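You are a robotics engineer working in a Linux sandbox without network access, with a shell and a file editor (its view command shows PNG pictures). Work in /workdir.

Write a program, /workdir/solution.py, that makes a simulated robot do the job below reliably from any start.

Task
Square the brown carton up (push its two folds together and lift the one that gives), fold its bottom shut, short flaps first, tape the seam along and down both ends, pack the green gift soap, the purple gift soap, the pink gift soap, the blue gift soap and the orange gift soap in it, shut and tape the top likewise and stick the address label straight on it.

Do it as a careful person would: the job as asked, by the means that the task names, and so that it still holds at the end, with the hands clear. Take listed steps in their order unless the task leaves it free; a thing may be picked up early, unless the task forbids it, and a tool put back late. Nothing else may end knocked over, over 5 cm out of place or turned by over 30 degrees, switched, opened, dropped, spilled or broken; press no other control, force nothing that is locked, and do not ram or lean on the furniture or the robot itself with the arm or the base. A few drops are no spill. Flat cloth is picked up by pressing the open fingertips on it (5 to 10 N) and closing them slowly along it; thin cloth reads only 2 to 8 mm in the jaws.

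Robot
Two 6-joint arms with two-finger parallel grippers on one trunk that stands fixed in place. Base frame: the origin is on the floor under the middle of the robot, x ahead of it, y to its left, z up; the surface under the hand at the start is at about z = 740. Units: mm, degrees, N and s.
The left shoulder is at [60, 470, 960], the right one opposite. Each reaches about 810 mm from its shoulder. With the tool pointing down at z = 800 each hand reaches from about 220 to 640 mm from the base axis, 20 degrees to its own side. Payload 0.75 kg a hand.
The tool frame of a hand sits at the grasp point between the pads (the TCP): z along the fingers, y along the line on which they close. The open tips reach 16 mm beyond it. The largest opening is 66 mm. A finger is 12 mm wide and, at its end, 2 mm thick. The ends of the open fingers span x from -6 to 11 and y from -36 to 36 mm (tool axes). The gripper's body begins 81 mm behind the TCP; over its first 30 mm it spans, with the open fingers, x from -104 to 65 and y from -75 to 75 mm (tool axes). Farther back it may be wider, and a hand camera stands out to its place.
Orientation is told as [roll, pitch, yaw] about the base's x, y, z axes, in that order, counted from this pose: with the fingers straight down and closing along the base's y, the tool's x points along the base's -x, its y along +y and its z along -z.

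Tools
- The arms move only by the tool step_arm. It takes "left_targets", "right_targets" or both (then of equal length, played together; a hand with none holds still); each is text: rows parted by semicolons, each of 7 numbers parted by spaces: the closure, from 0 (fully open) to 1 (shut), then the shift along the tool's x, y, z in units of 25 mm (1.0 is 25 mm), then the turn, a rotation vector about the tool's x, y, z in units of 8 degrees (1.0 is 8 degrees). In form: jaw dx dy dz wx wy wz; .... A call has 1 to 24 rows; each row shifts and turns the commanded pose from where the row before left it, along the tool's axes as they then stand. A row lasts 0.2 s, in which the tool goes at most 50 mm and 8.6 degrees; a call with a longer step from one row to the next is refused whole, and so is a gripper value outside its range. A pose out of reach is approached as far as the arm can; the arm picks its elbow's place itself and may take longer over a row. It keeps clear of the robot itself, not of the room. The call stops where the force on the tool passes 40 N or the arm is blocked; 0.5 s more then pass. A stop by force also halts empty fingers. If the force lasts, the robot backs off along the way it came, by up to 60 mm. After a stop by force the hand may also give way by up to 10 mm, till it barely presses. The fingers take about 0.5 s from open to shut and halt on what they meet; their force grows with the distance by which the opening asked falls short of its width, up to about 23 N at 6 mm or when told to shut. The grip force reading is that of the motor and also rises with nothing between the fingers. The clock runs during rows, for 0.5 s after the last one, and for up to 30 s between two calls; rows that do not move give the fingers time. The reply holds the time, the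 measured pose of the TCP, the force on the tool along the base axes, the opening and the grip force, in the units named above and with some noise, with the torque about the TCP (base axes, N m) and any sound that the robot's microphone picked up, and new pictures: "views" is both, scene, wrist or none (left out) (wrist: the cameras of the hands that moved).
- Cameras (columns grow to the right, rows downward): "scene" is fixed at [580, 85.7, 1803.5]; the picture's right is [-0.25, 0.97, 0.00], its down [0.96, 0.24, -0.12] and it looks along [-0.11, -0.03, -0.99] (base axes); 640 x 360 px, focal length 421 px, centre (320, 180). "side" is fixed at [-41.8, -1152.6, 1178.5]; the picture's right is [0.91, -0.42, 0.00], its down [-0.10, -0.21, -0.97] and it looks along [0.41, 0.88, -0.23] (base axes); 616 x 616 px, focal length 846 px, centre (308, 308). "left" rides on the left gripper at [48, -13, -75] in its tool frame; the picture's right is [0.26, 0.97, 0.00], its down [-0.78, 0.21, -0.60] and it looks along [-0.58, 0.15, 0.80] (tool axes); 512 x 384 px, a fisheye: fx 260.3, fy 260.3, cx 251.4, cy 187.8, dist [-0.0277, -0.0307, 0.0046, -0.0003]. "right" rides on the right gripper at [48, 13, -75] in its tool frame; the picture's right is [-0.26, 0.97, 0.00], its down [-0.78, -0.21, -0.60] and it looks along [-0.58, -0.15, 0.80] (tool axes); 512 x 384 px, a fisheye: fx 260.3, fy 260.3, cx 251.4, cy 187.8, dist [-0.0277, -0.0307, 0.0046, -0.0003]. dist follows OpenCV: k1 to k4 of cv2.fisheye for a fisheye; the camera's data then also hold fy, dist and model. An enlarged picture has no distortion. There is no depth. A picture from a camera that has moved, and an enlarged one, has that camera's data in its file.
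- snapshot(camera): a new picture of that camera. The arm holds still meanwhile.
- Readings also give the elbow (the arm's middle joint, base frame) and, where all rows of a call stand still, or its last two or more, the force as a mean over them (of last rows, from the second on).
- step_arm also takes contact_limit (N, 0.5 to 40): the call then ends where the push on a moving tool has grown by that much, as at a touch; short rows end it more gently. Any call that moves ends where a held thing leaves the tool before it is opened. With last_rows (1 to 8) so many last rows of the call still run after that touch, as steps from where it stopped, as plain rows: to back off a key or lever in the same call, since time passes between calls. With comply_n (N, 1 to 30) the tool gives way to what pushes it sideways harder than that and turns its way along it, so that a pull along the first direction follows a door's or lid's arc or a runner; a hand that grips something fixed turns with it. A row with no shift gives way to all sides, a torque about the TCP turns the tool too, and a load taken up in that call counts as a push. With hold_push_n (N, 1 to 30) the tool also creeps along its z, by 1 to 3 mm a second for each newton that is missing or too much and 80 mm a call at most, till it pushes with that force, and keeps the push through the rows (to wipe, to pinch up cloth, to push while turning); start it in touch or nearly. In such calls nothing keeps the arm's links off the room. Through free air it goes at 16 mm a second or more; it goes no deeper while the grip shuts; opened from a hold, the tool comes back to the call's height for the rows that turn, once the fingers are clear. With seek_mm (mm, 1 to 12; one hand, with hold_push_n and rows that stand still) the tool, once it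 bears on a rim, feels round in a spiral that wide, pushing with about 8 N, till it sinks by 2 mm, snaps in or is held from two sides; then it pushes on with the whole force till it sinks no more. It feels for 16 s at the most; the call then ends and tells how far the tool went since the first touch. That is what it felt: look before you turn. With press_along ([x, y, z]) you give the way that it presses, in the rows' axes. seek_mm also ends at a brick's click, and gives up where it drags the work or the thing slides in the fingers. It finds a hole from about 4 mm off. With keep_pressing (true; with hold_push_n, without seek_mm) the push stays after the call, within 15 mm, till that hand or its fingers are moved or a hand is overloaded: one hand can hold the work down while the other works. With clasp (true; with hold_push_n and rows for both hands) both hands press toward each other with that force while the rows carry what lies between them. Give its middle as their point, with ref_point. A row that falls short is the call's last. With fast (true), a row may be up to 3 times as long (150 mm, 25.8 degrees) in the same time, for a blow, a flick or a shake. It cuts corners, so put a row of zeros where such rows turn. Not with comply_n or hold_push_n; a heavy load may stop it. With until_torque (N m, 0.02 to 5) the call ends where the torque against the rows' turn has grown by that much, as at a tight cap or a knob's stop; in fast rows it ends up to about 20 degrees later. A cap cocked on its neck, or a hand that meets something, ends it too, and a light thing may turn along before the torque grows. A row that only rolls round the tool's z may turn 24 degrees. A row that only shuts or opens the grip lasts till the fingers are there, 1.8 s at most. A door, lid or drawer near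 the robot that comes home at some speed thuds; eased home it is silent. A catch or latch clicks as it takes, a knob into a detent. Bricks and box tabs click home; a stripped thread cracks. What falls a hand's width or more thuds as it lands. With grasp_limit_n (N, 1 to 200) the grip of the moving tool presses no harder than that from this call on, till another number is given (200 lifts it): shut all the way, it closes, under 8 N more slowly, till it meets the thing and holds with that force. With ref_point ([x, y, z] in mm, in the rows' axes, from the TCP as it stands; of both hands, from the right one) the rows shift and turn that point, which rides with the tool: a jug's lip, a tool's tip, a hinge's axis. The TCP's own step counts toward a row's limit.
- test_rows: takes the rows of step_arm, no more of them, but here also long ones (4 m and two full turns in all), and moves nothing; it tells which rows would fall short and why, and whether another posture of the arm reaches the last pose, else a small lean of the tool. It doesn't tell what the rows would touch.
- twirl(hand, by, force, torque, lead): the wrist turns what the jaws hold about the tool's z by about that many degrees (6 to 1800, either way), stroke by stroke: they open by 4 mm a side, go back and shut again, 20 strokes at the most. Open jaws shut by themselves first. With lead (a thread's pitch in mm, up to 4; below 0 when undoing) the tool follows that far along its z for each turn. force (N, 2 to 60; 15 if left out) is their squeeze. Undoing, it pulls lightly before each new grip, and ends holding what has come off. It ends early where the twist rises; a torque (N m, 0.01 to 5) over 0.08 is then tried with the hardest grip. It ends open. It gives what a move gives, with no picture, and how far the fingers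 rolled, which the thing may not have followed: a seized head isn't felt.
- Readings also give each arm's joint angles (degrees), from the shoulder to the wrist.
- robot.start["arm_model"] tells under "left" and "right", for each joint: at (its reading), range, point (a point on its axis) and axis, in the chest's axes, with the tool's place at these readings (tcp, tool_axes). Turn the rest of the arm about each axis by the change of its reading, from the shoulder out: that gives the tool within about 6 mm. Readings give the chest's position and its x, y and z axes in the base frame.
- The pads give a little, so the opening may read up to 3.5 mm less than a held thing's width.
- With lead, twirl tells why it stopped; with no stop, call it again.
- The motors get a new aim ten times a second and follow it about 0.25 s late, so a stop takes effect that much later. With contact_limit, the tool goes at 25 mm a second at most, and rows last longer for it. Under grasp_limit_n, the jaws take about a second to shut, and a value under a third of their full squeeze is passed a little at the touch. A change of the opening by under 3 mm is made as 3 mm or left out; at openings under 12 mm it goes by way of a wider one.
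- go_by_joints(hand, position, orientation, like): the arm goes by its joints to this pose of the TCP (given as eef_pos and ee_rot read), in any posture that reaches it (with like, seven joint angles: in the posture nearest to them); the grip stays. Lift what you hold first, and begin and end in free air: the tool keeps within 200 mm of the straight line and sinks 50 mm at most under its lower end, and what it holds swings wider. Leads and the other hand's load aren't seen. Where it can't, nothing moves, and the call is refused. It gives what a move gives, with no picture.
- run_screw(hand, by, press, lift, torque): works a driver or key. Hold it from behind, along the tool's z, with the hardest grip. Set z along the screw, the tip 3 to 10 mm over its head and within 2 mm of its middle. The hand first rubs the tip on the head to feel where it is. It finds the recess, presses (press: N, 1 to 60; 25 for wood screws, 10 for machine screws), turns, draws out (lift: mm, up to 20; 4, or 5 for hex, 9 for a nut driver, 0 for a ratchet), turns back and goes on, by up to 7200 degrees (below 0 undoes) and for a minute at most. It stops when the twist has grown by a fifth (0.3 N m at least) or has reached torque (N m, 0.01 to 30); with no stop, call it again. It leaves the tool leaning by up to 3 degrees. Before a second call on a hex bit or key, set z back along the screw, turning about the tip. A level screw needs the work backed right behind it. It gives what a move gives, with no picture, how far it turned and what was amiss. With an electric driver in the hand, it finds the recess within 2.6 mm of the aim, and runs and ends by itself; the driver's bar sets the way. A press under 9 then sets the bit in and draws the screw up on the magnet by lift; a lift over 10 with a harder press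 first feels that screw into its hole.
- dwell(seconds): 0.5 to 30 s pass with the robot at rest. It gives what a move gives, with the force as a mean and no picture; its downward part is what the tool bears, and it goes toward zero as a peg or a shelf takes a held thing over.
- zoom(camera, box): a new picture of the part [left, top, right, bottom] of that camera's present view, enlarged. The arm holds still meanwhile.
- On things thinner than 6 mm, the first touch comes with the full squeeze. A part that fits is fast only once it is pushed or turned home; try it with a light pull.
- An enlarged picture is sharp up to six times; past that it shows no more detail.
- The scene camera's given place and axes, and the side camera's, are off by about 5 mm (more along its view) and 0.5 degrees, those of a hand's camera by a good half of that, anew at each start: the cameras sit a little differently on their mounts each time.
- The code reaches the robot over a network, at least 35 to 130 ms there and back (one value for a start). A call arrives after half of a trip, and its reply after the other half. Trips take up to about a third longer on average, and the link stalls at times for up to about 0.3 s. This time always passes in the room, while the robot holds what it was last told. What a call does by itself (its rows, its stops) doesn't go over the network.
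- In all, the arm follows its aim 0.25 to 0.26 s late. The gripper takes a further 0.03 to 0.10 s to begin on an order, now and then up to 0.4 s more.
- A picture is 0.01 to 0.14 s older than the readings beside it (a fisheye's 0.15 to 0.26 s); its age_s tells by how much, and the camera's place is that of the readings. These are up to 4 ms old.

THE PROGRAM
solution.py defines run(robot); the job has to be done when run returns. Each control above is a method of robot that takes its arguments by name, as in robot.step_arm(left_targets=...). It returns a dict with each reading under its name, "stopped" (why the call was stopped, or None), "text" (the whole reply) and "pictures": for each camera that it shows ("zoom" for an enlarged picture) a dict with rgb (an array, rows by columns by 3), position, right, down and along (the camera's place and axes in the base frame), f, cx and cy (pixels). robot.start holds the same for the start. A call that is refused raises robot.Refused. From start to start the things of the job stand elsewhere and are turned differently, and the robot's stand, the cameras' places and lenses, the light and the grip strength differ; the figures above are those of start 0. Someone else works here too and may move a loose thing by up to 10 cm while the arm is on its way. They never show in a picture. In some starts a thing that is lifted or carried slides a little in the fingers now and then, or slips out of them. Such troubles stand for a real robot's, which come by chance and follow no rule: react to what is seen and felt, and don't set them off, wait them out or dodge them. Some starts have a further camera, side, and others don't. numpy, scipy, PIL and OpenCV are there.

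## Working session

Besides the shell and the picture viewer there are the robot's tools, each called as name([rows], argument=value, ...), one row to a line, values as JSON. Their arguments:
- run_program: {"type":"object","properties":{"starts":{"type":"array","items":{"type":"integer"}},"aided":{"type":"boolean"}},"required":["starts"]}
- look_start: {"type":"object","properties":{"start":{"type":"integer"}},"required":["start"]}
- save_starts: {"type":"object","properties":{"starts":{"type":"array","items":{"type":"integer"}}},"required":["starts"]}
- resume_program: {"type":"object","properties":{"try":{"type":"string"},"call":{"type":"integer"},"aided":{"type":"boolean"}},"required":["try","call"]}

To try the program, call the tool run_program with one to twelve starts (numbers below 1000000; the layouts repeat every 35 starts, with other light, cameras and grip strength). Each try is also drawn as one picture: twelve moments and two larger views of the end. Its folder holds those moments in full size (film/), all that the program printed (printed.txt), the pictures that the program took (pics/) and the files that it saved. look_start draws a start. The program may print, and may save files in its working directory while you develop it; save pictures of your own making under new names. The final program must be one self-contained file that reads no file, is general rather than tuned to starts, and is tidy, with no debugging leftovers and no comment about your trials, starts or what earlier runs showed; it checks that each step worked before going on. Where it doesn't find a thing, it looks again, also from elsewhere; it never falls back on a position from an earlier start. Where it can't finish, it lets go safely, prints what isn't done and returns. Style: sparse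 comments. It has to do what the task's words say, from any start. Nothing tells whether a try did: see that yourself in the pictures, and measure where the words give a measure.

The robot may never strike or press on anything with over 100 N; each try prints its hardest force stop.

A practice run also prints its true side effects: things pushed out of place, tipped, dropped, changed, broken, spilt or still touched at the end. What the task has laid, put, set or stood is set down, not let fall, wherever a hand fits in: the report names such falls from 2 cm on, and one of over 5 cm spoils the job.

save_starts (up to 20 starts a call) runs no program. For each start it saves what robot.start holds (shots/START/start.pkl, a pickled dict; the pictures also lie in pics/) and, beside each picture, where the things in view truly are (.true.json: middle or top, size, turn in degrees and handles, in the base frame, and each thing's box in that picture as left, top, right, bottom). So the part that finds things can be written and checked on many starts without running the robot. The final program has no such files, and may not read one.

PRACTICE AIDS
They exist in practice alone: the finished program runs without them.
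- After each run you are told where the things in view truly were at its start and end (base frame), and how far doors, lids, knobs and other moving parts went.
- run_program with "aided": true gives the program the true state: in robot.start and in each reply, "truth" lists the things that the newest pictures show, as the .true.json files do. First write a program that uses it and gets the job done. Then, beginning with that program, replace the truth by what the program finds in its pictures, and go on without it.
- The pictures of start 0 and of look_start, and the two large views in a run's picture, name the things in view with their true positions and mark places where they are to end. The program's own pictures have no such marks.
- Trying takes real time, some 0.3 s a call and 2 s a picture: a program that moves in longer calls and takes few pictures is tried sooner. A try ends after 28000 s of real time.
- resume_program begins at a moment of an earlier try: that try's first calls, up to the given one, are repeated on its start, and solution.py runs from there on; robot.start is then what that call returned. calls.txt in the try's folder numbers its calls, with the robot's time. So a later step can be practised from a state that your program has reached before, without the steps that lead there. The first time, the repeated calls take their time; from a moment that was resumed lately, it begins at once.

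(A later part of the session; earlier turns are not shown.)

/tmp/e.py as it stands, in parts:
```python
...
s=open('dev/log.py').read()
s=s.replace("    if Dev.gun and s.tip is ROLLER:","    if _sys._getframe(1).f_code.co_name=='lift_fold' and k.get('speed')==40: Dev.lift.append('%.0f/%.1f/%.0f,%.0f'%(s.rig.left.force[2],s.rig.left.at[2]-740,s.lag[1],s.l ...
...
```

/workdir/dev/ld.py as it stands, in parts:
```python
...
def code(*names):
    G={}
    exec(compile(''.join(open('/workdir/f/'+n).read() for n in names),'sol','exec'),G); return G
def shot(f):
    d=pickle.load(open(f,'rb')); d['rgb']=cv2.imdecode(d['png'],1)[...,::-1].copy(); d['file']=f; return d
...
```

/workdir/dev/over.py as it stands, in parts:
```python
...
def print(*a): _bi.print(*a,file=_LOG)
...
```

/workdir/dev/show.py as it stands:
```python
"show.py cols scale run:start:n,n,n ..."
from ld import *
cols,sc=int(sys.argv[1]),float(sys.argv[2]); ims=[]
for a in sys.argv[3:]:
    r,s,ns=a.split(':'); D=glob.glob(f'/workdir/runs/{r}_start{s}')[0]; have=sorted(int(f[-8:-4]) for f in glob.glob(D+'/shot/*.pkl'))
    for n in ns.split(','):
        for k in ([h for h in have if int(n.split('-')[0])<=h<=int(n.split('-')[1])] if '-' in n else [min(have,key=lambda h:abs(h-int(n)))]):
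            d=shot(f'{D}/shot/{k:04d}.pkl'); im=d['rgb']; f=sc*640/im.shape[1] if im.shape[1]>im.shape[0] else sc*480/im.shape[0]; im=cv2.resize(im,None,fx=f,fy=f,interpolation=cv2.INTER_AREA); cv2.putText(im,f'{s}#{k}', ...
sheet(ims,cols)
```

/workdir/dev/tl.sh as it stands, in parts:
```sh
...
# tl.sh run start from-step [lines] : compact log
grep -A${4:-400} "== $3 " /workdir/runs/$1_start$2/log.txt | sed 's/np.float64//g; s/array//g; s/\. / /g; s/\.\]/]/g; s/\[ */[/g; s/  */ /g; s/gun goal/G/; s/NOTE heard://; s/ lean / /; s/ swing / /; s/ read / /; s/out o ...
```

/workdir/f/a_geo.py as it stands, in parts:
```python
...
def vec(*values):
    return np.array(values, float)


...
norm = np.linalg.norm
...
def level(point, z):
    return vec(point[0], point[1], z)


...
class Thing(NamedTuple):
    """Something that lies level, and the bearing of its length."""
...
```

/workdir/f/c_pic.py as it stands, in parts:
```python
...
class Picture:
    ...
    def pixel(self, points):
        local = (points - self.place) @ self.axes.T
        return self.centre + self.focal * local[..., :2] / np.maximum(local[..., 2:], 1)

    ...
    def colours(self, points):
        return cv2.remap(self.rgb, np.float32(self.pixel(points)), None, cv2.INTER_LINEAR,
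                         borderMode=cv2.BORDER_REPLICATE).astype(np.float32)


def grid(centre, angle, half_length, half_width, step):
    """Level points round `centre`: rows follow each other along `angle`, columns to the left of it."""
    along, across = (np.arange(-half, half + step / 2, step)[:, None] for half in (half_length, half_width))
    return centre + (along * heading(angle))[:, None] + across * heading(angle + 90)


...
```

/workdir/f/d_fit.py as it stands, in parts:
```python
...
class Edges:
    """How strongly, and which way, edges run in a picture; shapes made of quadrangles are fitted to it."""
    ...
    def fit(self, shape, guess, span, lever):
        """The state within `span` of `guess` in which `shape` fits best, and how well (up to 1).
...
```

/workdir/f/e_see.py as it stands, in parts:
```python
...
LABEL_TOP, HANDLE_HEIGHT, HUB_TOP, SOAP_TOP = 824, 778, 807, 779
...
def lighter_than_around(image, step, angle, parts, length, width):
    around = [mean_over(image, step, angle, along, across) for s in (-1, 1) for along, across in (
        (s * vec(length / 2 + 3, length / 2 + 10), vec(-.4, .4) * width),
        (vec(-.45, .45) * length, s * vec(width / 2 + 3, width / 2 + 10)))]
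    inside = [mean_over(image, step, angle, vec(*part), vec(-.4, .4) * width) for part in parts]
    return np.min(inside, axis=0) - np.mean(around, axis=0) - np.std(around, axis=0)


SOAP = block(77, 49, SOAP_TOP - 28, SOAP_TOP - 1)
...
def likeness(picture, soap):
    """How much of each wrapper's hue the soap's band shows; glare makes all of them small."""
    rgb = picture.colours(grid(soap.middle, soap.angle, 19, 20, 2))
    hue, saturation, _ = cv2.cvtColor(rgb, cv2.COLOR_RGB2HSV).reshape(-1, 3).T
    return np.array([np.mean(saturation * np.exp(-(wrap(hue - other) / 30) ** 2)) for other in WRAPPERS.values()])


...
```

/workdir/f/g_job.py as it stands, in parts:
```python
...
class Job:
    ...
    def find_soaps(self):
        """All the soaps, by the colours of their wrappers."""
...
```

View /workdir/v/a.png

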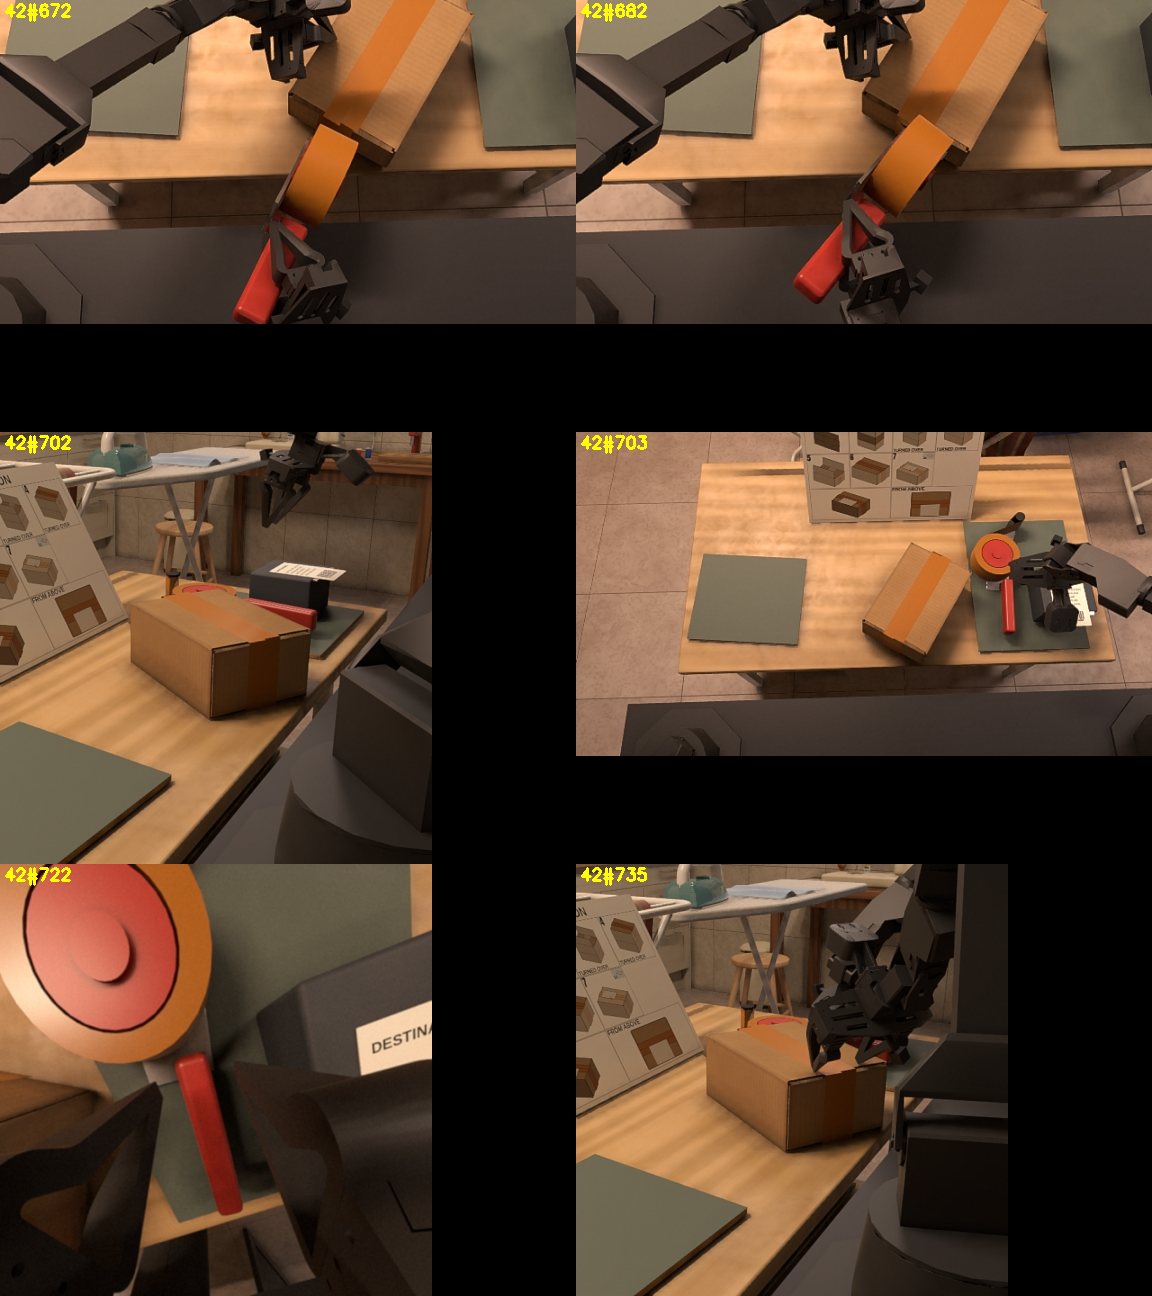

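```bash
cd /workdir && for s in 41 42 61 67 68; do echo == $s; grep -E "see 1|see -1|stroke \((-)?1|gap 2[0-9].* N (19|2)" runs/120_start$s/log.txt | sed 's/\. / /g; s/\.\]/]/g; s/\[ */[/g; s/  */ /g' | cut -c1-140; done
```

```text
== 41
#444 gap 21.7 N 29.1 lag [3.3 0.8 3.2]
#448 see -1 [-1 1 2 1] 0.47 goal [-142 6 -44] read [-142 3 -49] F0 g21.7 true [-144 2 -49] [-2 0 -0] tls -51 1 -5
#458 see -1 [-0 -1 2 1] 0.44 goal [-123 -1 -42] read [-122 -0 -42] F5 g22.0 true [-127 -0 -47] [-1 -2 2] tls -50 0 -4
#461 stroke (-1, -46, -2, 2) True 2 goal [-122 -0 -2] read [-121 1 -1] F5 g22.3 true [-125 3 -6] [-2 -2 2] tls -49 2 -3
#489 see 1 [-0 4 2 4] 0.33 goal [140 -1 -10] read [149 3 -13] F0 g21.7 true [143 -5 -7] [0 -0 -1] tls 60 2 4
#499 see 1 [3 9 4 4] 0.34 goal [129 -9 -11] read [127 -2 -9] F7 g23.6 true [130 -7 -12] [1 7 -5] tls 56 2 -0
#502 stroke (1, -12, -60, 2) True 3 goal [127 -0 -60] read [123 5 -54] F7 g24.2 true [129 -9 -61] [5 10 -3] tls 57 3 -2
#874 gap 21.7 N 29.6 lag [1.2 1.6 3.8]
#878 see -1 [0 1 -3 0] 0.47 goal [-139 -2 -44] read [-140 -5 -47] F0 g21.7 true [-142 -6 -50] [-1 -0 -0] tls -50 2 0
#888 see -1 [1 -4 -3 1] 0.44 goal [-126 -2 -47] read [-126 -2 -47] F5 g22.3 true [-128 0 -49] [-0 -2 2] tls -50 1 0
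#891 stroke (-1, -46, -2, 2) True 3 goal [-126 0 -2] read [-124 -1 -1] F5 g22.6 true [-127 -4 -4] [1 -3 1] tls -50 1 2
#920 see 1 [1 3 2 3] 0.39 goal [139 2 -5] read [142 -1 -8] F0 g21.7 true [138 -10 -7] [2 1 -1] tls 62 -4 4
#930 see 1 [3 8 3 3] 0.39 goal [129 -5 -11] read [125 -4 -8] F6 g23.2 true [128 -12 -14] [2 7 -4] tls 59 -2 3
#933 stroke (1, -12, -60, 2) True 3 goal [125 -0 -60] read [123 -0 -56] F6 g23.9 true [126 -13 -63] [4 9 -2] tls 58 0 2
== 42
#238 gap 21.9 N 21.0 lag [-0.4 0.9 5.8]
#242 see -1 [-1 -1 1 -2] 0.63 goal [-145 1 -47] read [-146 -0 -53] F0 g21.9 true [-146 2 -51] [-1 1 0] tls -49 6 -5
#252 see -1 [1 -9 0 -1] 0.58 goal [-129 -7 -51] read [-126 -6 -48] F5 g23.2 true [-127 -3 -50] [1 -6 3] tls -47 5 -3
#255 stroke (-1, -46, -2, 2) True 2 goal [-126 0 -2] read [-122 1 -1] F5 g23.8 true [-128 -4 -8] [3 -9 3] tls -47 6 -2
#282 see 1 [1 1 -2 1] 0.48 goal [144 -1 -14] read [148 1 -14] F0 g21.9 true [146 6 -16] [1 -1 -0] tls 53 16 7
#292 see 1 [11 19 -1 -0] 0.44 goal [135 -29 -22] read [134 -21 -17] F6 g26.5 true [128 -16 -16] [11 18 2] tls 50 15 -6
#302 see 1 [14 19 -1 -2] 0.47 goal [132 -12 -16] read [131 -5 -18] F6 g26.9 true [127 6 -18] [13 19 2] tls 53 15 -2
#305 stroke (1, -12, -60, 2) True 6 goal [131 -0 -60] read [130 3 -60] F6 g27.3 true [127 14 -62] [14 20 3] tls 56 16 1
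#616 gap 21.9 N 21.1 lag [-0.8 0.8 3.7]
#620 see -1 [-0 0 1 -2] 0.51 goal [-143 1 -45] read [-143 -0 -50] F0 g21.9 true [-144 -2 -51] [-1 1 0] tls -46 18 -7
#630 see -1 [5 -9 -2 1] 0.49 goal [-127 -18 -52] read [-124 -18 -56] F5 g23.6 true [-128 -18 -64] [5 -9 2] tls -42 14 -0
#640 see -1 [6 -8 -3 1] 0.50 goal [-125 -3 -43] read [-125 -3 -46] F5 g23.4 true [-127 -5 -54] [6 -9 1] tls -46 16 -2
#643 stroke (-1, -46, -2, 2) True 3 goal [-125 -0 -2] read [-121 1 -6] F5 g23.8 true [-126 -5 -18] [8 -11 -0] tls -44 18 2
#672 see 1 [2 0 1 -2] 0.54 goal [143 -2 -14] read [146 -2 -20] F0 g21.9 true [145 -1 -27] [2 -0 -1] tls 56 4 4
#682 see 1 [11 19 2 -4] 0.56 goal [131 -30 -17] read [130 -26 -18] F6 g26.3 true [126 -26 -20] [12 17 1] tls 57 2 -7
#774 gap 21.9 N 20.6 lag [0.4 2.5 7 ]
#778 see -1 [-0 0 2 -2] 0.49 goal [-144 0 -45] read [-146 -1 -52] F0 g21.9 true [-146 -4 -54] [-1 0 0] tls -45 18 -7
#788 see -1 [0 -3 3 -3] 0.47 goal [-133 -2 -49] read [-130 -2 -52] F5 g22.4 true [-130 -5 -56] [0 -3 1] tls -44 18 -4
#792 see -1 [3 -2 1 -2] 0.51 goal [-137 -8 -47] read [-137 -8 -51] F0 g22.6 true [-141 -8 -58] [2 -3 2] tls -44 15 -7
#802 see -1 [3 -9 1 -1] 0.47 goal [-128 -2 -44] read [-127 -0 -43] F7 g23.9 true [-130 -2 -51] [3 -9 3] tls -43 17 -3
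#805 stroke (-1, -46, -2, 2) True 3 goal [-127 0 -2] read [-126 0 -5] F7 g24.0 true [-129 -3 -12] [3 -10 2] tls -42 18 -2
#834 see 1 [1 0 0 0] 0.52 goal [145 -0 -17] read [150 3 -21] F0 g21.9 true [150 2 -25] [1 -0 -1] tls 57 4 4
#844 see 1 [7 15 1 -1] 0.57 goal [128 -22 -14] read [128 -18 -15] F6 g25.3 true [128 -18 -17] [8 14 -1] tls 58 1 -4
#854 see 1 [7 16 1 -1] 0.52 goal [131 4 -17] read [130 8 -18] F6 g25.0 true [126 7 -17] [7 14 0] tls 60 3 3
#866 stroke (1, -12, -60, 2) True 5 goal [127 -0 -60] read [124 -1 -64] F6 g25.2 true [127 -2 -70] [7 15 1] tls 60 2 1
== 61
#242 see -1 [0 1 2 -1] 0.61 goal [-142 -0 -44] read [-145 -2 -51] F0 g21.8 true [-148 2 -52] [-1 0 0] tls -49 7 -5
#252 see -1 [1 2 2 -1] 0.59 goal [-123 -1 -43] read [-123 -3 -43] F5 g21.8 true [-127 -1 -48] [0 -1 -0] tls -49 8 -2
#255 stroke (-1, -46, -2, 2) True 2 goal [-123 0 -2] read [-123 -1 -2] F5 g21.8 true [-125 1 -4] [0 -0 -0] tls -49 9 -3
#283 see 1 [0 0 -1 1] 0.43 goal [147 -0 -17] read [147 -0 -19] F0 g21.8 true [151 3 -16] [-0 0 -1] tls 51 17 5
#293 see 1 [4 9 0 1] 0.38 goal [125 -10 -13] read [122 -1 -8] F7 g23.8 true [129 -1 -9] [3 9 -3] tls 50 14 0
#296 stroke (1, -12, -60, 2) True 3 goal [122 0 -60] read [122 4 -57] F7 g23.8 true [129 3 -58] [3 9 -3] tls 52 14 3
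#609 see -1 [1 0 3 -3] 0.50 goal [-146 -2 -46] read [-147 -4 -52] F0 g21.8 true [-145 -4 -50] [-0 0 -0] tls -48 15 -3
#619 see -1 [1 0 4 -3] 0.52 goal [-129 -0 -45] read [-129 0 -47] F5 g21.8 true [-128 -1 -47] [0 0 0] tls -48 14 -2
#622 stroke (-1, -46, -2, 2) True 3 goal [-129 0 -2] read [-128 3 -1] F5 g21.8 true [-128 3 -2] [0 -0 1] tls -47 15 -1
#651 see 1 [1 -1 -1 1] 0.44 goal [144 -5 -18] read [145 -6 -22] F0 g21.8 true [154 -2 -22] [-0 0 -1] tls 53 10 5
#661 see 1 [4 9 0 1] 0.44 goal [122 -8 -11] read [119 -4 -13] F6 g23.8 true [127 -6 -13] [3 9 -3] tls 54 6 4
#664 stroke (1, -12, -60, 2) True 4 goal [119 -0 -60] read [119 -1 -62] F6 g23.8 true [128 -3 -61] [2 8 -4] tls 55 6 7
== 67
#228 gap 21.7 N 25.6 lag [1.9 3.1 3.3]
#232 see -1 [1 1 -2 1] 0.43 goal [-138 -2 -44] read [-138 -3 -49] F0 g21.7 true [-141 -3 -56] [0 -1 0] tls -50 -0 -2
#242 see -1 [2 -2 -2 1] 0.44 goal [-125 -3 -44] read [-125 -5 -45] F5 g22.0 true [-127 -0 -52] [1 -2 2] tls -50 0 -3
#245 stroke (-1, -46, -2, 2) True 2 goal [-125 -0 -2] read [-123 -1 -2] F5 g22.3 true [-127 1 -12] [1 -4 2] tls -48 2 -2
#282 see 1 [3 1 4 -1] 0.40 goal [137 1 -8] read [141 1 -14] F0 g22.0 true [143 2 -16] [3 1 -1] tls 58 3 2
#292 see 1 [5 9 4 -1] 0.34 goal [129 -5 -13] read [125 -1 -10] F7 g23.6 true [128 -3 -15] [5 9 -3] tls 57 3 -2
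#295 stroke (1, -12, -60, 2) True 3 goal [125 0 -60] read [123 3 -55] F7 g23.9 true [128 -3 -63] [6 10 -2] tls 57 3 -2
== 68
#263 see -1 [-0 1 0 -4] 0.60 goal [-143 -3 -45] read [-145 -4 -48] F0 g21.9 true [-146 -2 -46] [-1 1 1] tls -47 12 -7
#273 see -1 [0 1 1 -4] 0.60 goal [-124 -1 -44] read [-124 -0 -42] F5 g21.9 true [-127 3 -45] [-1 -0 1] tls -47 13 -6
#276 stroke (-1, -46, -2, 2) True 2 goal [-124 -0 -2] read [-124 -0 -1] F5 g21.9 true [-126 3 -3] [-0 -0 1] tls -46 14 -5
#304 see 1 [1 1 -3 2] 0.33 goal [148 -1 -15] read [149 -2 -16] F0 g21.9 true [150 3 -13] [0 0 0] tls 51 19 10
#314 see 1 [1 4 -2 1] 0.34 goal [128 1 -15] read [128 6 -8] F6 g22.4 true [130 7 -7] [1 3 -1] tls 51 20 6
#317 stroke (1, -12, -60, 2) True 3 goal [128 0 -60] read [123 3 -53] F6 g22.7 true [130 5 -56] [2 5 -1] tls 51 18 6
```

```bash
cd /workdir && grep -n -E "^#(4[0-9]|5[0-9]|9[0-9]|10[0-9]|7[0-4][0-9]) " runs/120_start41/log.txt | cut -c1-220; cd dev; python3 show.py 2 0.9 120:41:44-50,700-725
```

```text
2:#42 label (array([ 20., -56.]), np.float64(-1.5))
3:#50 TROUBLE one of the soaps was not found ['survey:1163', 'find_soaps:1190', 'find:630'] l[ 231.  675. 1121.] gap66.0 r[ 347. -551. 1337.] gap66.0
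4:#95 label (array([ 20., -56.]), np.float64(-1.7))
5:#104 look lying [451   9  14   2   0   0   0   0] moved [31 -5 14]  w? b[? 0 0 ?] t[? 0 0 ?]
6:#106 zero [-0.5  0.1 -0.2  0.4  2.8  1.7] [ 0.1 -0.2  0.4 -0.1  1.2  2.4] bounds 300 -281 189 Thing(middle=array([682. , -63.7, 740. ]), angle=np.float64(0.0)) n 20
7:#106 == 1 square the carton t183 real157
108:#700 gap 49.6 N 11.4 lag [-0.4 -1.   2.4]
109:#709 look standi [400  26  86  93  -3   0  -7 -31] moved [0 0 0] true-est [ 6.1  0.  -1. ] 3 w? b[? 90 90 ?] t[-0 1 -29 -4]
110:#709 == 13 pack the orange soap t1309 real1420
111:#716 glance (array([3., 7.]), 0)
112:#722 TROUBLE something is in the left hand's way ['<lambda>:1112', 'pack:1576', 'take_soap:1606', 'lower:414'] l[656. 223. 782.] gap65.7 r[ 299. -662. 1175.] gap52.4
113:#724 w? b[? 90 ? 90] t[? 1 ? -4]
114:#730 look standi [400  26  86  93  -3  -1  -6 -17] moved [0 0 0] true-est [ 6.6 -0.4 -1. ] 3 w? b[? 90 ? 90] t[? 1 ? -4]
115:#737 glance (array([4., 6.]), 0)
116:#744 gap 49.6 N 10.7 lag [-2.8  1.2 -0.9]
```

View /workdir/v/a.png

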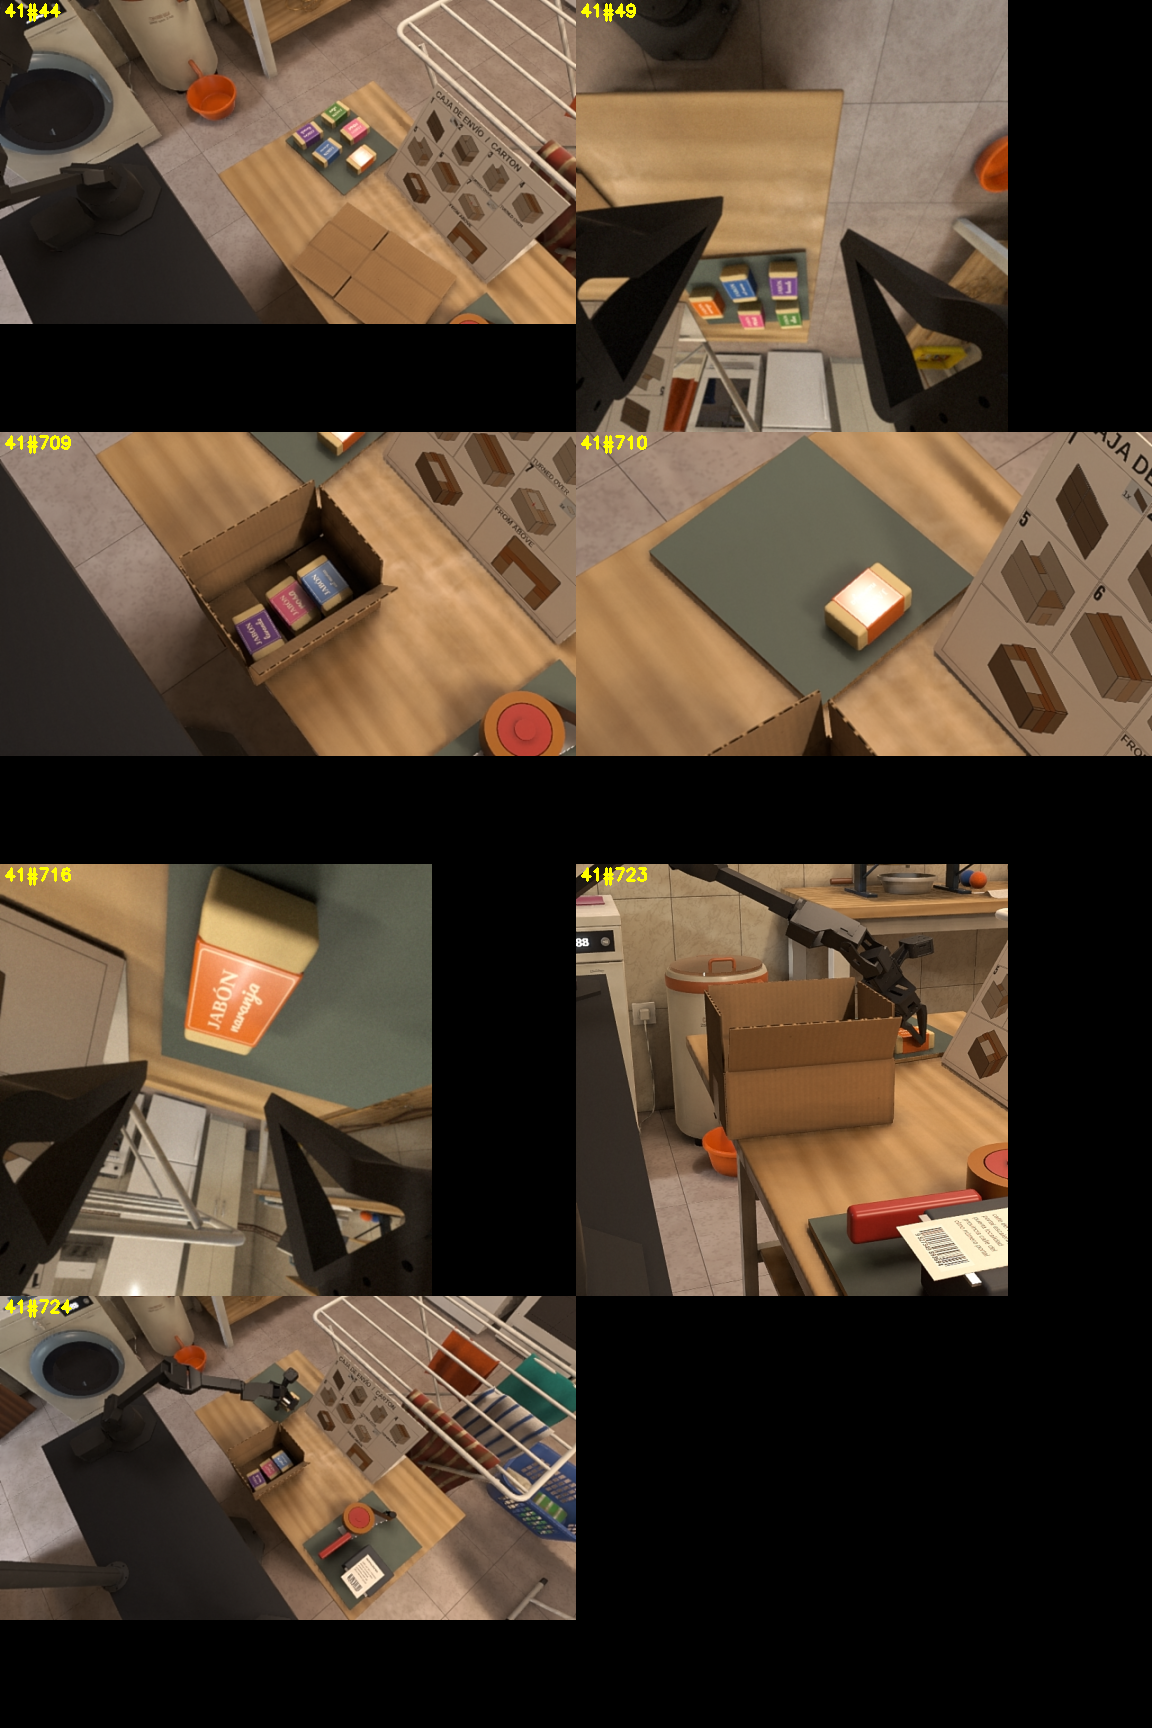

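```bash
cd /workdir/dev && cat ld.py; cat > t_so.py <<'E'
from ld import *
import pickle,glob
for n in (43,44,49,96,97,102,103):
    try: d=shot(f'/workdir/runs/120_start41/shot/{n:04d}.pkl')
    except Exception as e: continue
    p=Picture(d); so=find_soaps(p,vec(490,350,SOAP_TOP),310)
    print(n,d['camera'],[(s.middle[:2].round().tolist(),round(s.angle),likeness(p,s).round(2).max()) for s in so])
print([(t['name'],t.get('centre') or t.get('top')) for t in d['truth'] if 'soap' in t['name']])
E
python3 t_so.py
```

```text
import sys,glob,pickle,numpy as np,cv2
def code(*names):
    G={}
    exec(compile(''.join(open('/workdir/f/'+n).read() for n in names),'sol','exec'),G); return G
def shot(f):
    d=pickle.load(open(f,'rb')); d['rgb']=cv2.imdecode(d['png'],1)[...,::-1].copy(); d['file']=f; return d
def sheet(ims,cols,out='/workdir/v/a.png'):
    h=max(i.shape[0] for i in ims); w=max(i.shape[1] for i in ims); ims=[cv2.copyMakeBorder(i,0,h-i.shape[0],0,w-i.shape[1],0) for i in ims]
    while len(ims)%cols: ims.append(ims[0]*0)
    cv2.imwrite(out,np.vstack([np.hstack(ims[i:i+cols]) for i in range(0,len(ims),cols)])[...,::-1])
np.set_printoptions(precision=1,suppress=True,linewidth=170)
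def old(run,n):
    import json
    f=f'/workdir/runs/{run}_start20/pics/{n:03d}_zoom'; d=json.load(open(f+'.json')); d['rgb']=cv2.imread(f+'.png')[...,::-1].copy(); return d
def draw(G,pic,quads,im=None,col=(0,255,255),txt=None):
    im=pic.rgb.copy() if im is None else im; E=G['Edges'].__new__(G['Edges']); E.picture=pic
    a,b,t=E.visible(quads); c=quads.reshape(-1,3)
    for p in pic.pixel(c[a]+(c[b]-c[a])*t): cv2.circle(im,(int(round(p[0])),int(round(p[1]))),1,col,-1)
    if txt: cv2.putText(im,txt,(102,16),0,.55,(255,255,0),2)
    return im
def overviews():
    import json
    O={}
    for s in (30,5,13,22):
        f=f'/workdir/runs/104_start{s}/pics/'; n=sorted(glob.glob(f+'*scene.png'))[1][:-4]; d=json.load(open(n+'.json')); d['rgb']=cv2.imread(n+'.png')[...,::-1].copy(); O[s]=d
    for r in sorted(glob.glob('/workdir/runs/1*_start*')):
        for f in sorted(glob.glob(r+'/shot/000*.pkl')):
            d=shot(f)
            if d['camera']=='scene' and d['f']<500: O[int(r.split('start')[1])]=d; break
    return O
import os; os.path.exists('/workdir/v/a.png') and os.remove('/workdir/v/a.png')Traceback (most recent call last):
  File "/workdir/dev/t_so.py", line 6, in <module>
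    p=Picture(d); so=find_soaps(p,vec(490,350,SOAP_TOP),310)
      ^^^^^^^
NameError: name 'Picture' is not defined
```

```bash
cd /workdir/dev && sed -i '1a globals().update(code("a_geo.py","b_arm.py","c_pic.py","d_fit.py","e_see.py"))' t_so.py && python3 t_so.py; ls t_*.py; ls ../shots | wc -l
```

```text
43 scene [([610.0, 292.0], 11, np.float32(0.24)), ([674.0, 213.0], 8, np.float32(0.07)), ([720.0, 303.0], 4, np.float32(0.31)), ([601.0, 376.0], 1, np.float32(0.26)), ([711.0, 388.0], 8, np.float32(0.38))]
44 scene [([610.0, 293.0], 11, np.float32(0.24)), ([674.0, 213.0], 8, np.float32(0.07)), ([720.0, 304.0], 4, np.float32(0.31)), ([602.0, 377.0], 2, np.float32(0.25)), ([711.0, 389.0], 10, np.float32(0.38))]
49 left [([608.0, 284.0], 6, np.float32(0.4)), ([601.0, 373.0], 1, np.float32(0.28)), ([674.0, 197.0], 3, np.float32(0.73)), ([669.0, 375.0], 3, np.float32(0.35))]
96 scene [([610.0, 292.0], 11, np.float32(0.24)), ([674.0, 213.0], 8, np.float32(0.07)), ([720.0, 303.0], 4, np.float32(0.31)), ([601.0, 376.0], 2, np.float32(0.25)), ([711.0, 388.0], 9, np.float32(0.38))]
97 scene [([610.0, 293.0], 11, np.float32(0.23)), ([674.0, 214.0], 8, np.float32(0.07)), ([720.0, 304.0], 5, np.float32(0.31)), ([602.0, 377.0], 1, np.float32(0.26)), ([711.0, 389.0], 10, np.float32(0.38))]
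102 left [([603.0, 294.0], 6, np.float32(0.29)), ([597.0, 378.0], 0, np.float32(0.05)), ([715.0, 299.0], 0, np.float32(0.43)), ([706.0, 387.0], 10, np.float32(0.38))]
[('green gift soap', [695.0, 394.0, 764.0]), ('purple gift soap', [585.0, 383.0, 764.0]), ('pink gift soap', [704.0, 310.0, 764.0]), ('blue gift soap', [594.0, 298.0, 764.0]), ('orange gift soap', [658.0, 219.0, 764.0]), ('soap board', [649.0, 304.0, 744.0])]
t_D.py
t_deck.py
t_dip.py
t_far.py
t_gl.py
t_gl2.py
t_gun.py
t_gun2.py
t_lab.py
t_look.py
t_sc.py
t_sc2.py
t_seat.py
t_so.py
t_tail.py
t_tp.py
35
```

```bash
cd /workdir/dev && cat > t_so.py <<'E'
from ld import *
globals().update(code("a_geo.py","b_arm.py","c_pic.py","d_fit.py","e_see.py"))
import pickle,glob,json
def peaks(picture,near,span,k=7):
    points, angles = grid(level(near, SOAP_TOP), 0, span, span, 3), np.arange(0, 180, 7.5)
    light = np.log(picture.colours(points)[..., 1] + 20)
    contrast = np.array([lighter_than_around(light, 3, a, ((-36, -26), (26, 36)), 78, 50) for a in angles])
    out=[]
    for _ in range(k):
        which, *cell = np.unravel_index(contrast.argmax(), contrast.shape); c=contrast.max()
        soap = Thing(points[tuple(cell)], angles[which])
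        contrast[:, norm(points - soap.middle, axis=2) < 50] = 0
        guess = vec(*soap.middle[:2], soap.angle)
        state, score = Edges(picture, soap.middle).fit(SOAP, guess, vec(8,8,10), vec(1, 1, .7))
        out.append((state[:2],c,score,likeness(picture,Thing(level(state,SOAP_TOP),state[2])).max()))
    return out
def line(name,p,T):
    o=peaks(p,vec(490,350,SOAP_TOP),310); good=[x for x in o if min(norm(x[0]-t) for t in T)<25]; bad=[x for x in o if min(norm(x[0]-t) for t in T)>=25]
    print(name,len(good),'min c %.2f s %.2f'%(min(x[1] for x in good),min(x[2] for x in good)),'| false',*['%s c%.2f s%.2f l%.2f'%(x[0].round(),*x[1:]) for x in bad[:2]])
for s in (41,42,61,67,68):
    fs=sorted(glob.glob(f'/workdir/runs/120_start{s}/shot/*.pkl')); D=[shot(f) for f in fs[:45]]
    err=[d['meta']['error'] for d in D if d['meta']][0]
    for d in D:
        if d['camera']=='scene' and d['tag']=='find the things' and 500<d['f']<900 and abs(Picture(d).pixel(vec(490,350,779))-(320,180)).max()<120:
            T=[vec(*t['centre'][:2]) for t in d['truth'] if 'gift' in t['name']]
            if len(T)==5: line(f"{s}{d['file'][-8:-4]}",Picture(d,err),T)
E
python3 t_so.py
```

```text
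410043 5 min c 0.24 s 0.68 | false [634. 312.] c0.21 s-0.01 l0.21 [770.  47.] c0.17 s0.21 l0.37
410096 5 min c 0.25 s 0.68 | false [636. 308.] c0.21 s0.00 l0.23 [770.  47.] c0.17 s0.21 l0.37
420044 5 min c 0.32 s 0.70 | false [274. 372.] c0.20 s0.15 l0.51 [275. 289.] c0.17 s0.11 l0.51
610044 5 min c 0.28 s 0.70 | false [458. 436.] c0.21 s0.14 l0.30 [793. 149.] c0.15 s0.12 l0.36
670044 5 min c 0.39 s 0.70 | false [241. 351.] c0.24 s0.19 l0.50 [241. 284.] c0.20 s0.10 l0.43
680044 5 min c 0.33 s 0.64 | false [330.  53.] c0.21 s0.09 l0.48 [316. 365.] c0.20 s0.07 l0.46
```

```bash
cd /workdir && sed -n '/#317/,$p' runs/120_start68/log.txt | cut -c1-200 | head -30; for s in 41 42 61 67 68; do grep FORCE runs/120_start$s/log.txt | sed "s/^/$s /" ; done | sed 's/\. / /g; s/\.\]/]/g; s/\[ */[/g; s/  */ /g' | cut -c1-130
```

```text
#317 stroke (1, -12, -60, 2) True 3 goal [128.   0. -60.] read [123.   3. -53.] F6 g22.7 true [130.   5. -56.] [ 2.  5. -1.] tls 51 18 6
#318 NOTE heard: snap
#322 STOP stopped in row 4 (right hand): the force on the tool passed its limit at 40 N (t
#322 FORCE r 2 [ 0. -1. -1.] [ 95.  44.  56. -72.  68.  47.] ['run_tape', 'run_tape', 'shift']
#329 gap 21.9 N 10.2 lag [-0.4 -0.9 -1.5]
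#332 end put_gun
#332 TROUBLE stopped in row 4 (right hand): the force on the tool passed its limit at 40 N (the readings are from after the stop); the commanded pose is now the me ['tape:1381', 'run_tape:1919', 'run_
#334 w? b[? 90 90 ?] t[? 1 -1 ?]
#339 look on its [484 -14 101  87   6  13   2   0] moved [ 85 -55  49]  w? b[? 90 90 90] t[? 1 ? ?]
#350 followed 4 l at [91.  0.  4.] lag [ 1. -0.  1.] push [-0.  0. -2.]
#351 end hold_shut lz931
#356 glance (array([3., 2.]), 1)
#368 gap 23.0 N 9.9 lag [-0.3 -1.6 -0.8]
#371 gap 21.9 N 32.5 lag [-0.1  1.2  3.6]
#372 end take_gun lz931 rz968
#384 gap 22.1 N 10.8 lag [ 0.2 -1.8 -1.3]
#387 end put_gun
#387 FAILED IndexError('list index out of range') ['attempt:1122', 'told:1895', 'tape:1381', 'run_tape:1919', 'run_tape:1431']
#389 w? b[? 90 90 ?] t[? 1 -1 ?]
41 #148 FORCE l 30 [-7 15 26] [75 53 79 -60 51 26] ['square', 'pin', 'press']
41 #250 FORCE l 33 [-8 15 28] [74 52 81 -61 50 27] ['square', 'pin', 'press']
41 #317 FORCE r 28 [-12 -20 15] [48 34 87 55 32 8] ['square', 'lift_fold_', 'lift_fold']
41 #457 FORCE r 28 [25 -6 -9] [-3 41 69 64 77 -44] ['stroke', 'stroke', 'land']
41 #500 FORCE r 29 [-5 27 -7] [94 42 64 -73 84 30] ['stroke', 'stroke', 'roll']
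41 #881 FORCE r 28 [26 -3 -11] [-4 55 56 65 78 -53] ['land', 'go', 'trim']
41 #882 FORCE r 29 [27 -2 -10] [-4 55 57 65 78 -53] ['land', 'go', 'trim']
41 #887 FORCE r 30 [27 -4 -11] [-2 54 58 65 78 -50] ['stroke', 'stroke', 'land']
41 #912 FORCE l 27 [-2 2 27] [46 52 56 40 48 -79] ['tape', 'run_tape', 'run_tape']
42 #274 FORCE l 32 [-1 3 32] [37 26 89 44 49 -86] ['tape', 'run_tape', 'run_tape']
42 #295 FORCE r 27 [-4 26 -7] [99 46 58 -85 74 28] ['land', 'go', 'trim']
42 #297 FORCE r 28 [-7 26 -7] [98 44 59 -85 73 29] ['stroke', 'land', 'roll']
42 #301 FORCE r 29 [-6 27 -8] [97 45 58 -86 74 31] ['stroke', 'stroke', 'land']
42 #597 FORCE l 28 [-4 6 26] [69 21 116 -72 24 100] ['tape', 'hold_shut']
42 #664 FORCE l 34 [-9 10 31] [38 30 98 56 35 -95] ['tape', 'run_tape', 'run_tape']
42 #679 FORCE r 28 [-7 25 -10] [97 50 59 -77 74 38] ['stroke', 'stroke', 'land']
42 #803 FORCE r 29 [26 2 -13] [12 56 56 79 73 -57] ['stroke', 'stroke', 'roll']
42 #826 FORCE l 34 [-7 9 32] [38 29 100 58 34 -97] ['tape', 'run_tape', 'run_tape']
61 #245 FORCE r 29 [27 5 -8] [11 48 57 67 71 -44] ['land', 'go', 'trim']
61 #246 FORCE r 28 [26 6 -9] [11 48 57 67 72 -44] ['land', 'go', 'trim']
61 #247 FORCE r 28 [26 6 -8] [12 46 61 67 70 -45] ['stroke', 'land', 'roll']
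61 #248 FORCE r 29 [27 3 -9] [12 46 61 68 70 -46] ['stroke', 'stroke', 'land']
61 #275 FORCE l 30 [2 2 30] [38 22 95 48 45 -82] ['tape', 'run_tape', 'run_tape']
61 #643 FORCE l 33 [-2 4 33] [37 32 95 57 39 -93] ['tape', 'run_tape', 'run_tape']
61 #658 FORCE r 30 [-9 26 -10] [97 49 60 -79 73 44] ['stroke', 'stroke', 'land']
61 #660 FORCE r 31 [-7 28 -10] [97 49 60 -79 73 37] ['stroke', 'stroke', 'land']
67 #113 FORCE r 29 [-12 -22 14] [56 39 78 44 25 34] ['square', 'lift_fold_', 'lift_fold']
67 #241 FORCE r 29 [27 -2 -8] [2 43 64 69 78 -44] ['stroke', 'stroke', 'land']
67 #266 FORCE l 29 [4 -3 29] [45 32 78 39 47 -68] ['tape', 'run_tape', 'run_tape']
67 #290 FORCE r 28 [-7 27 -6] [98 43 58 -69 86 27] ['stroke', 'stroke', 'land']
67 #291 FORCE r 29 [-9 27 -6] [98 42 58 -69 86 25] ['stroke', 'stroke', 'land']
67 #489 FORCE l 2 [-2 0 -1] [8 -7 130 -1 42 8] ['pack']
67 #566 FORCE l 36 [-8 1 35] [54 26 104 96 22 -113] ['fold_top', 'follow', 'follow']
67 #567 FORCE l 38 [-8 -2 37] [54 26 104 96 22 -114] ['fold_top', 'follow', 'follow']
67 #568 FORCE l 2 [-1 1 1] [54 26 104 96 22 -113] ['fold_top', 'follow', 'follow']
67 #589 FORCE l 32 [-20 25 2] [76 24 104 -58 28 86] ['hold_short_flaps', 'follow', 'follow']
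67 #590 FORCE l 2 [-0 2 -0] [76 24 104 -58 28 86] ['hold_short_flaps', 'follow', 'follow']
67 #590 FORCE r 4 [4 3 0] [39 23 92 8 48 -13] ['hold_short_flaps', 'follow', 'follow']
67 #612 FORCE l 6 [2 -5 -1] [74 25 103 -55 26 80] ['hold_short_flaps', 'follow', 'follow']
67 #612 FORCE r 3 [2 1 -0] [38 23 92 6 49 -11] ['hold_short_flaps', 'follow', 'follow']
67 #636 FORCE l 3 [1 -3 -1] [63 23 106 -42 14 54] ['hold_short_flaps', 'follow', 'follow']
67 #636 FORCE r 3 [3 2 1] [37 25 89 4 50 -1] ['hold_short_flaps', 'follow', 'follow']
68 #271 FORCE r 29 [27 2 -10] [13 47 61 77 66 -50] ['stroke', 'stroke', 'land']
68 #296 FORCE l 31 [-1 3 30] [34 23 94 43 49 -90] ['tape', 'run_tape', 'run_tape']
68 #322 FORCE r 2 [0 -1 -1] [95 44 56 -72 68 47] ['run_tape', 'run_tape', 'shift']
```

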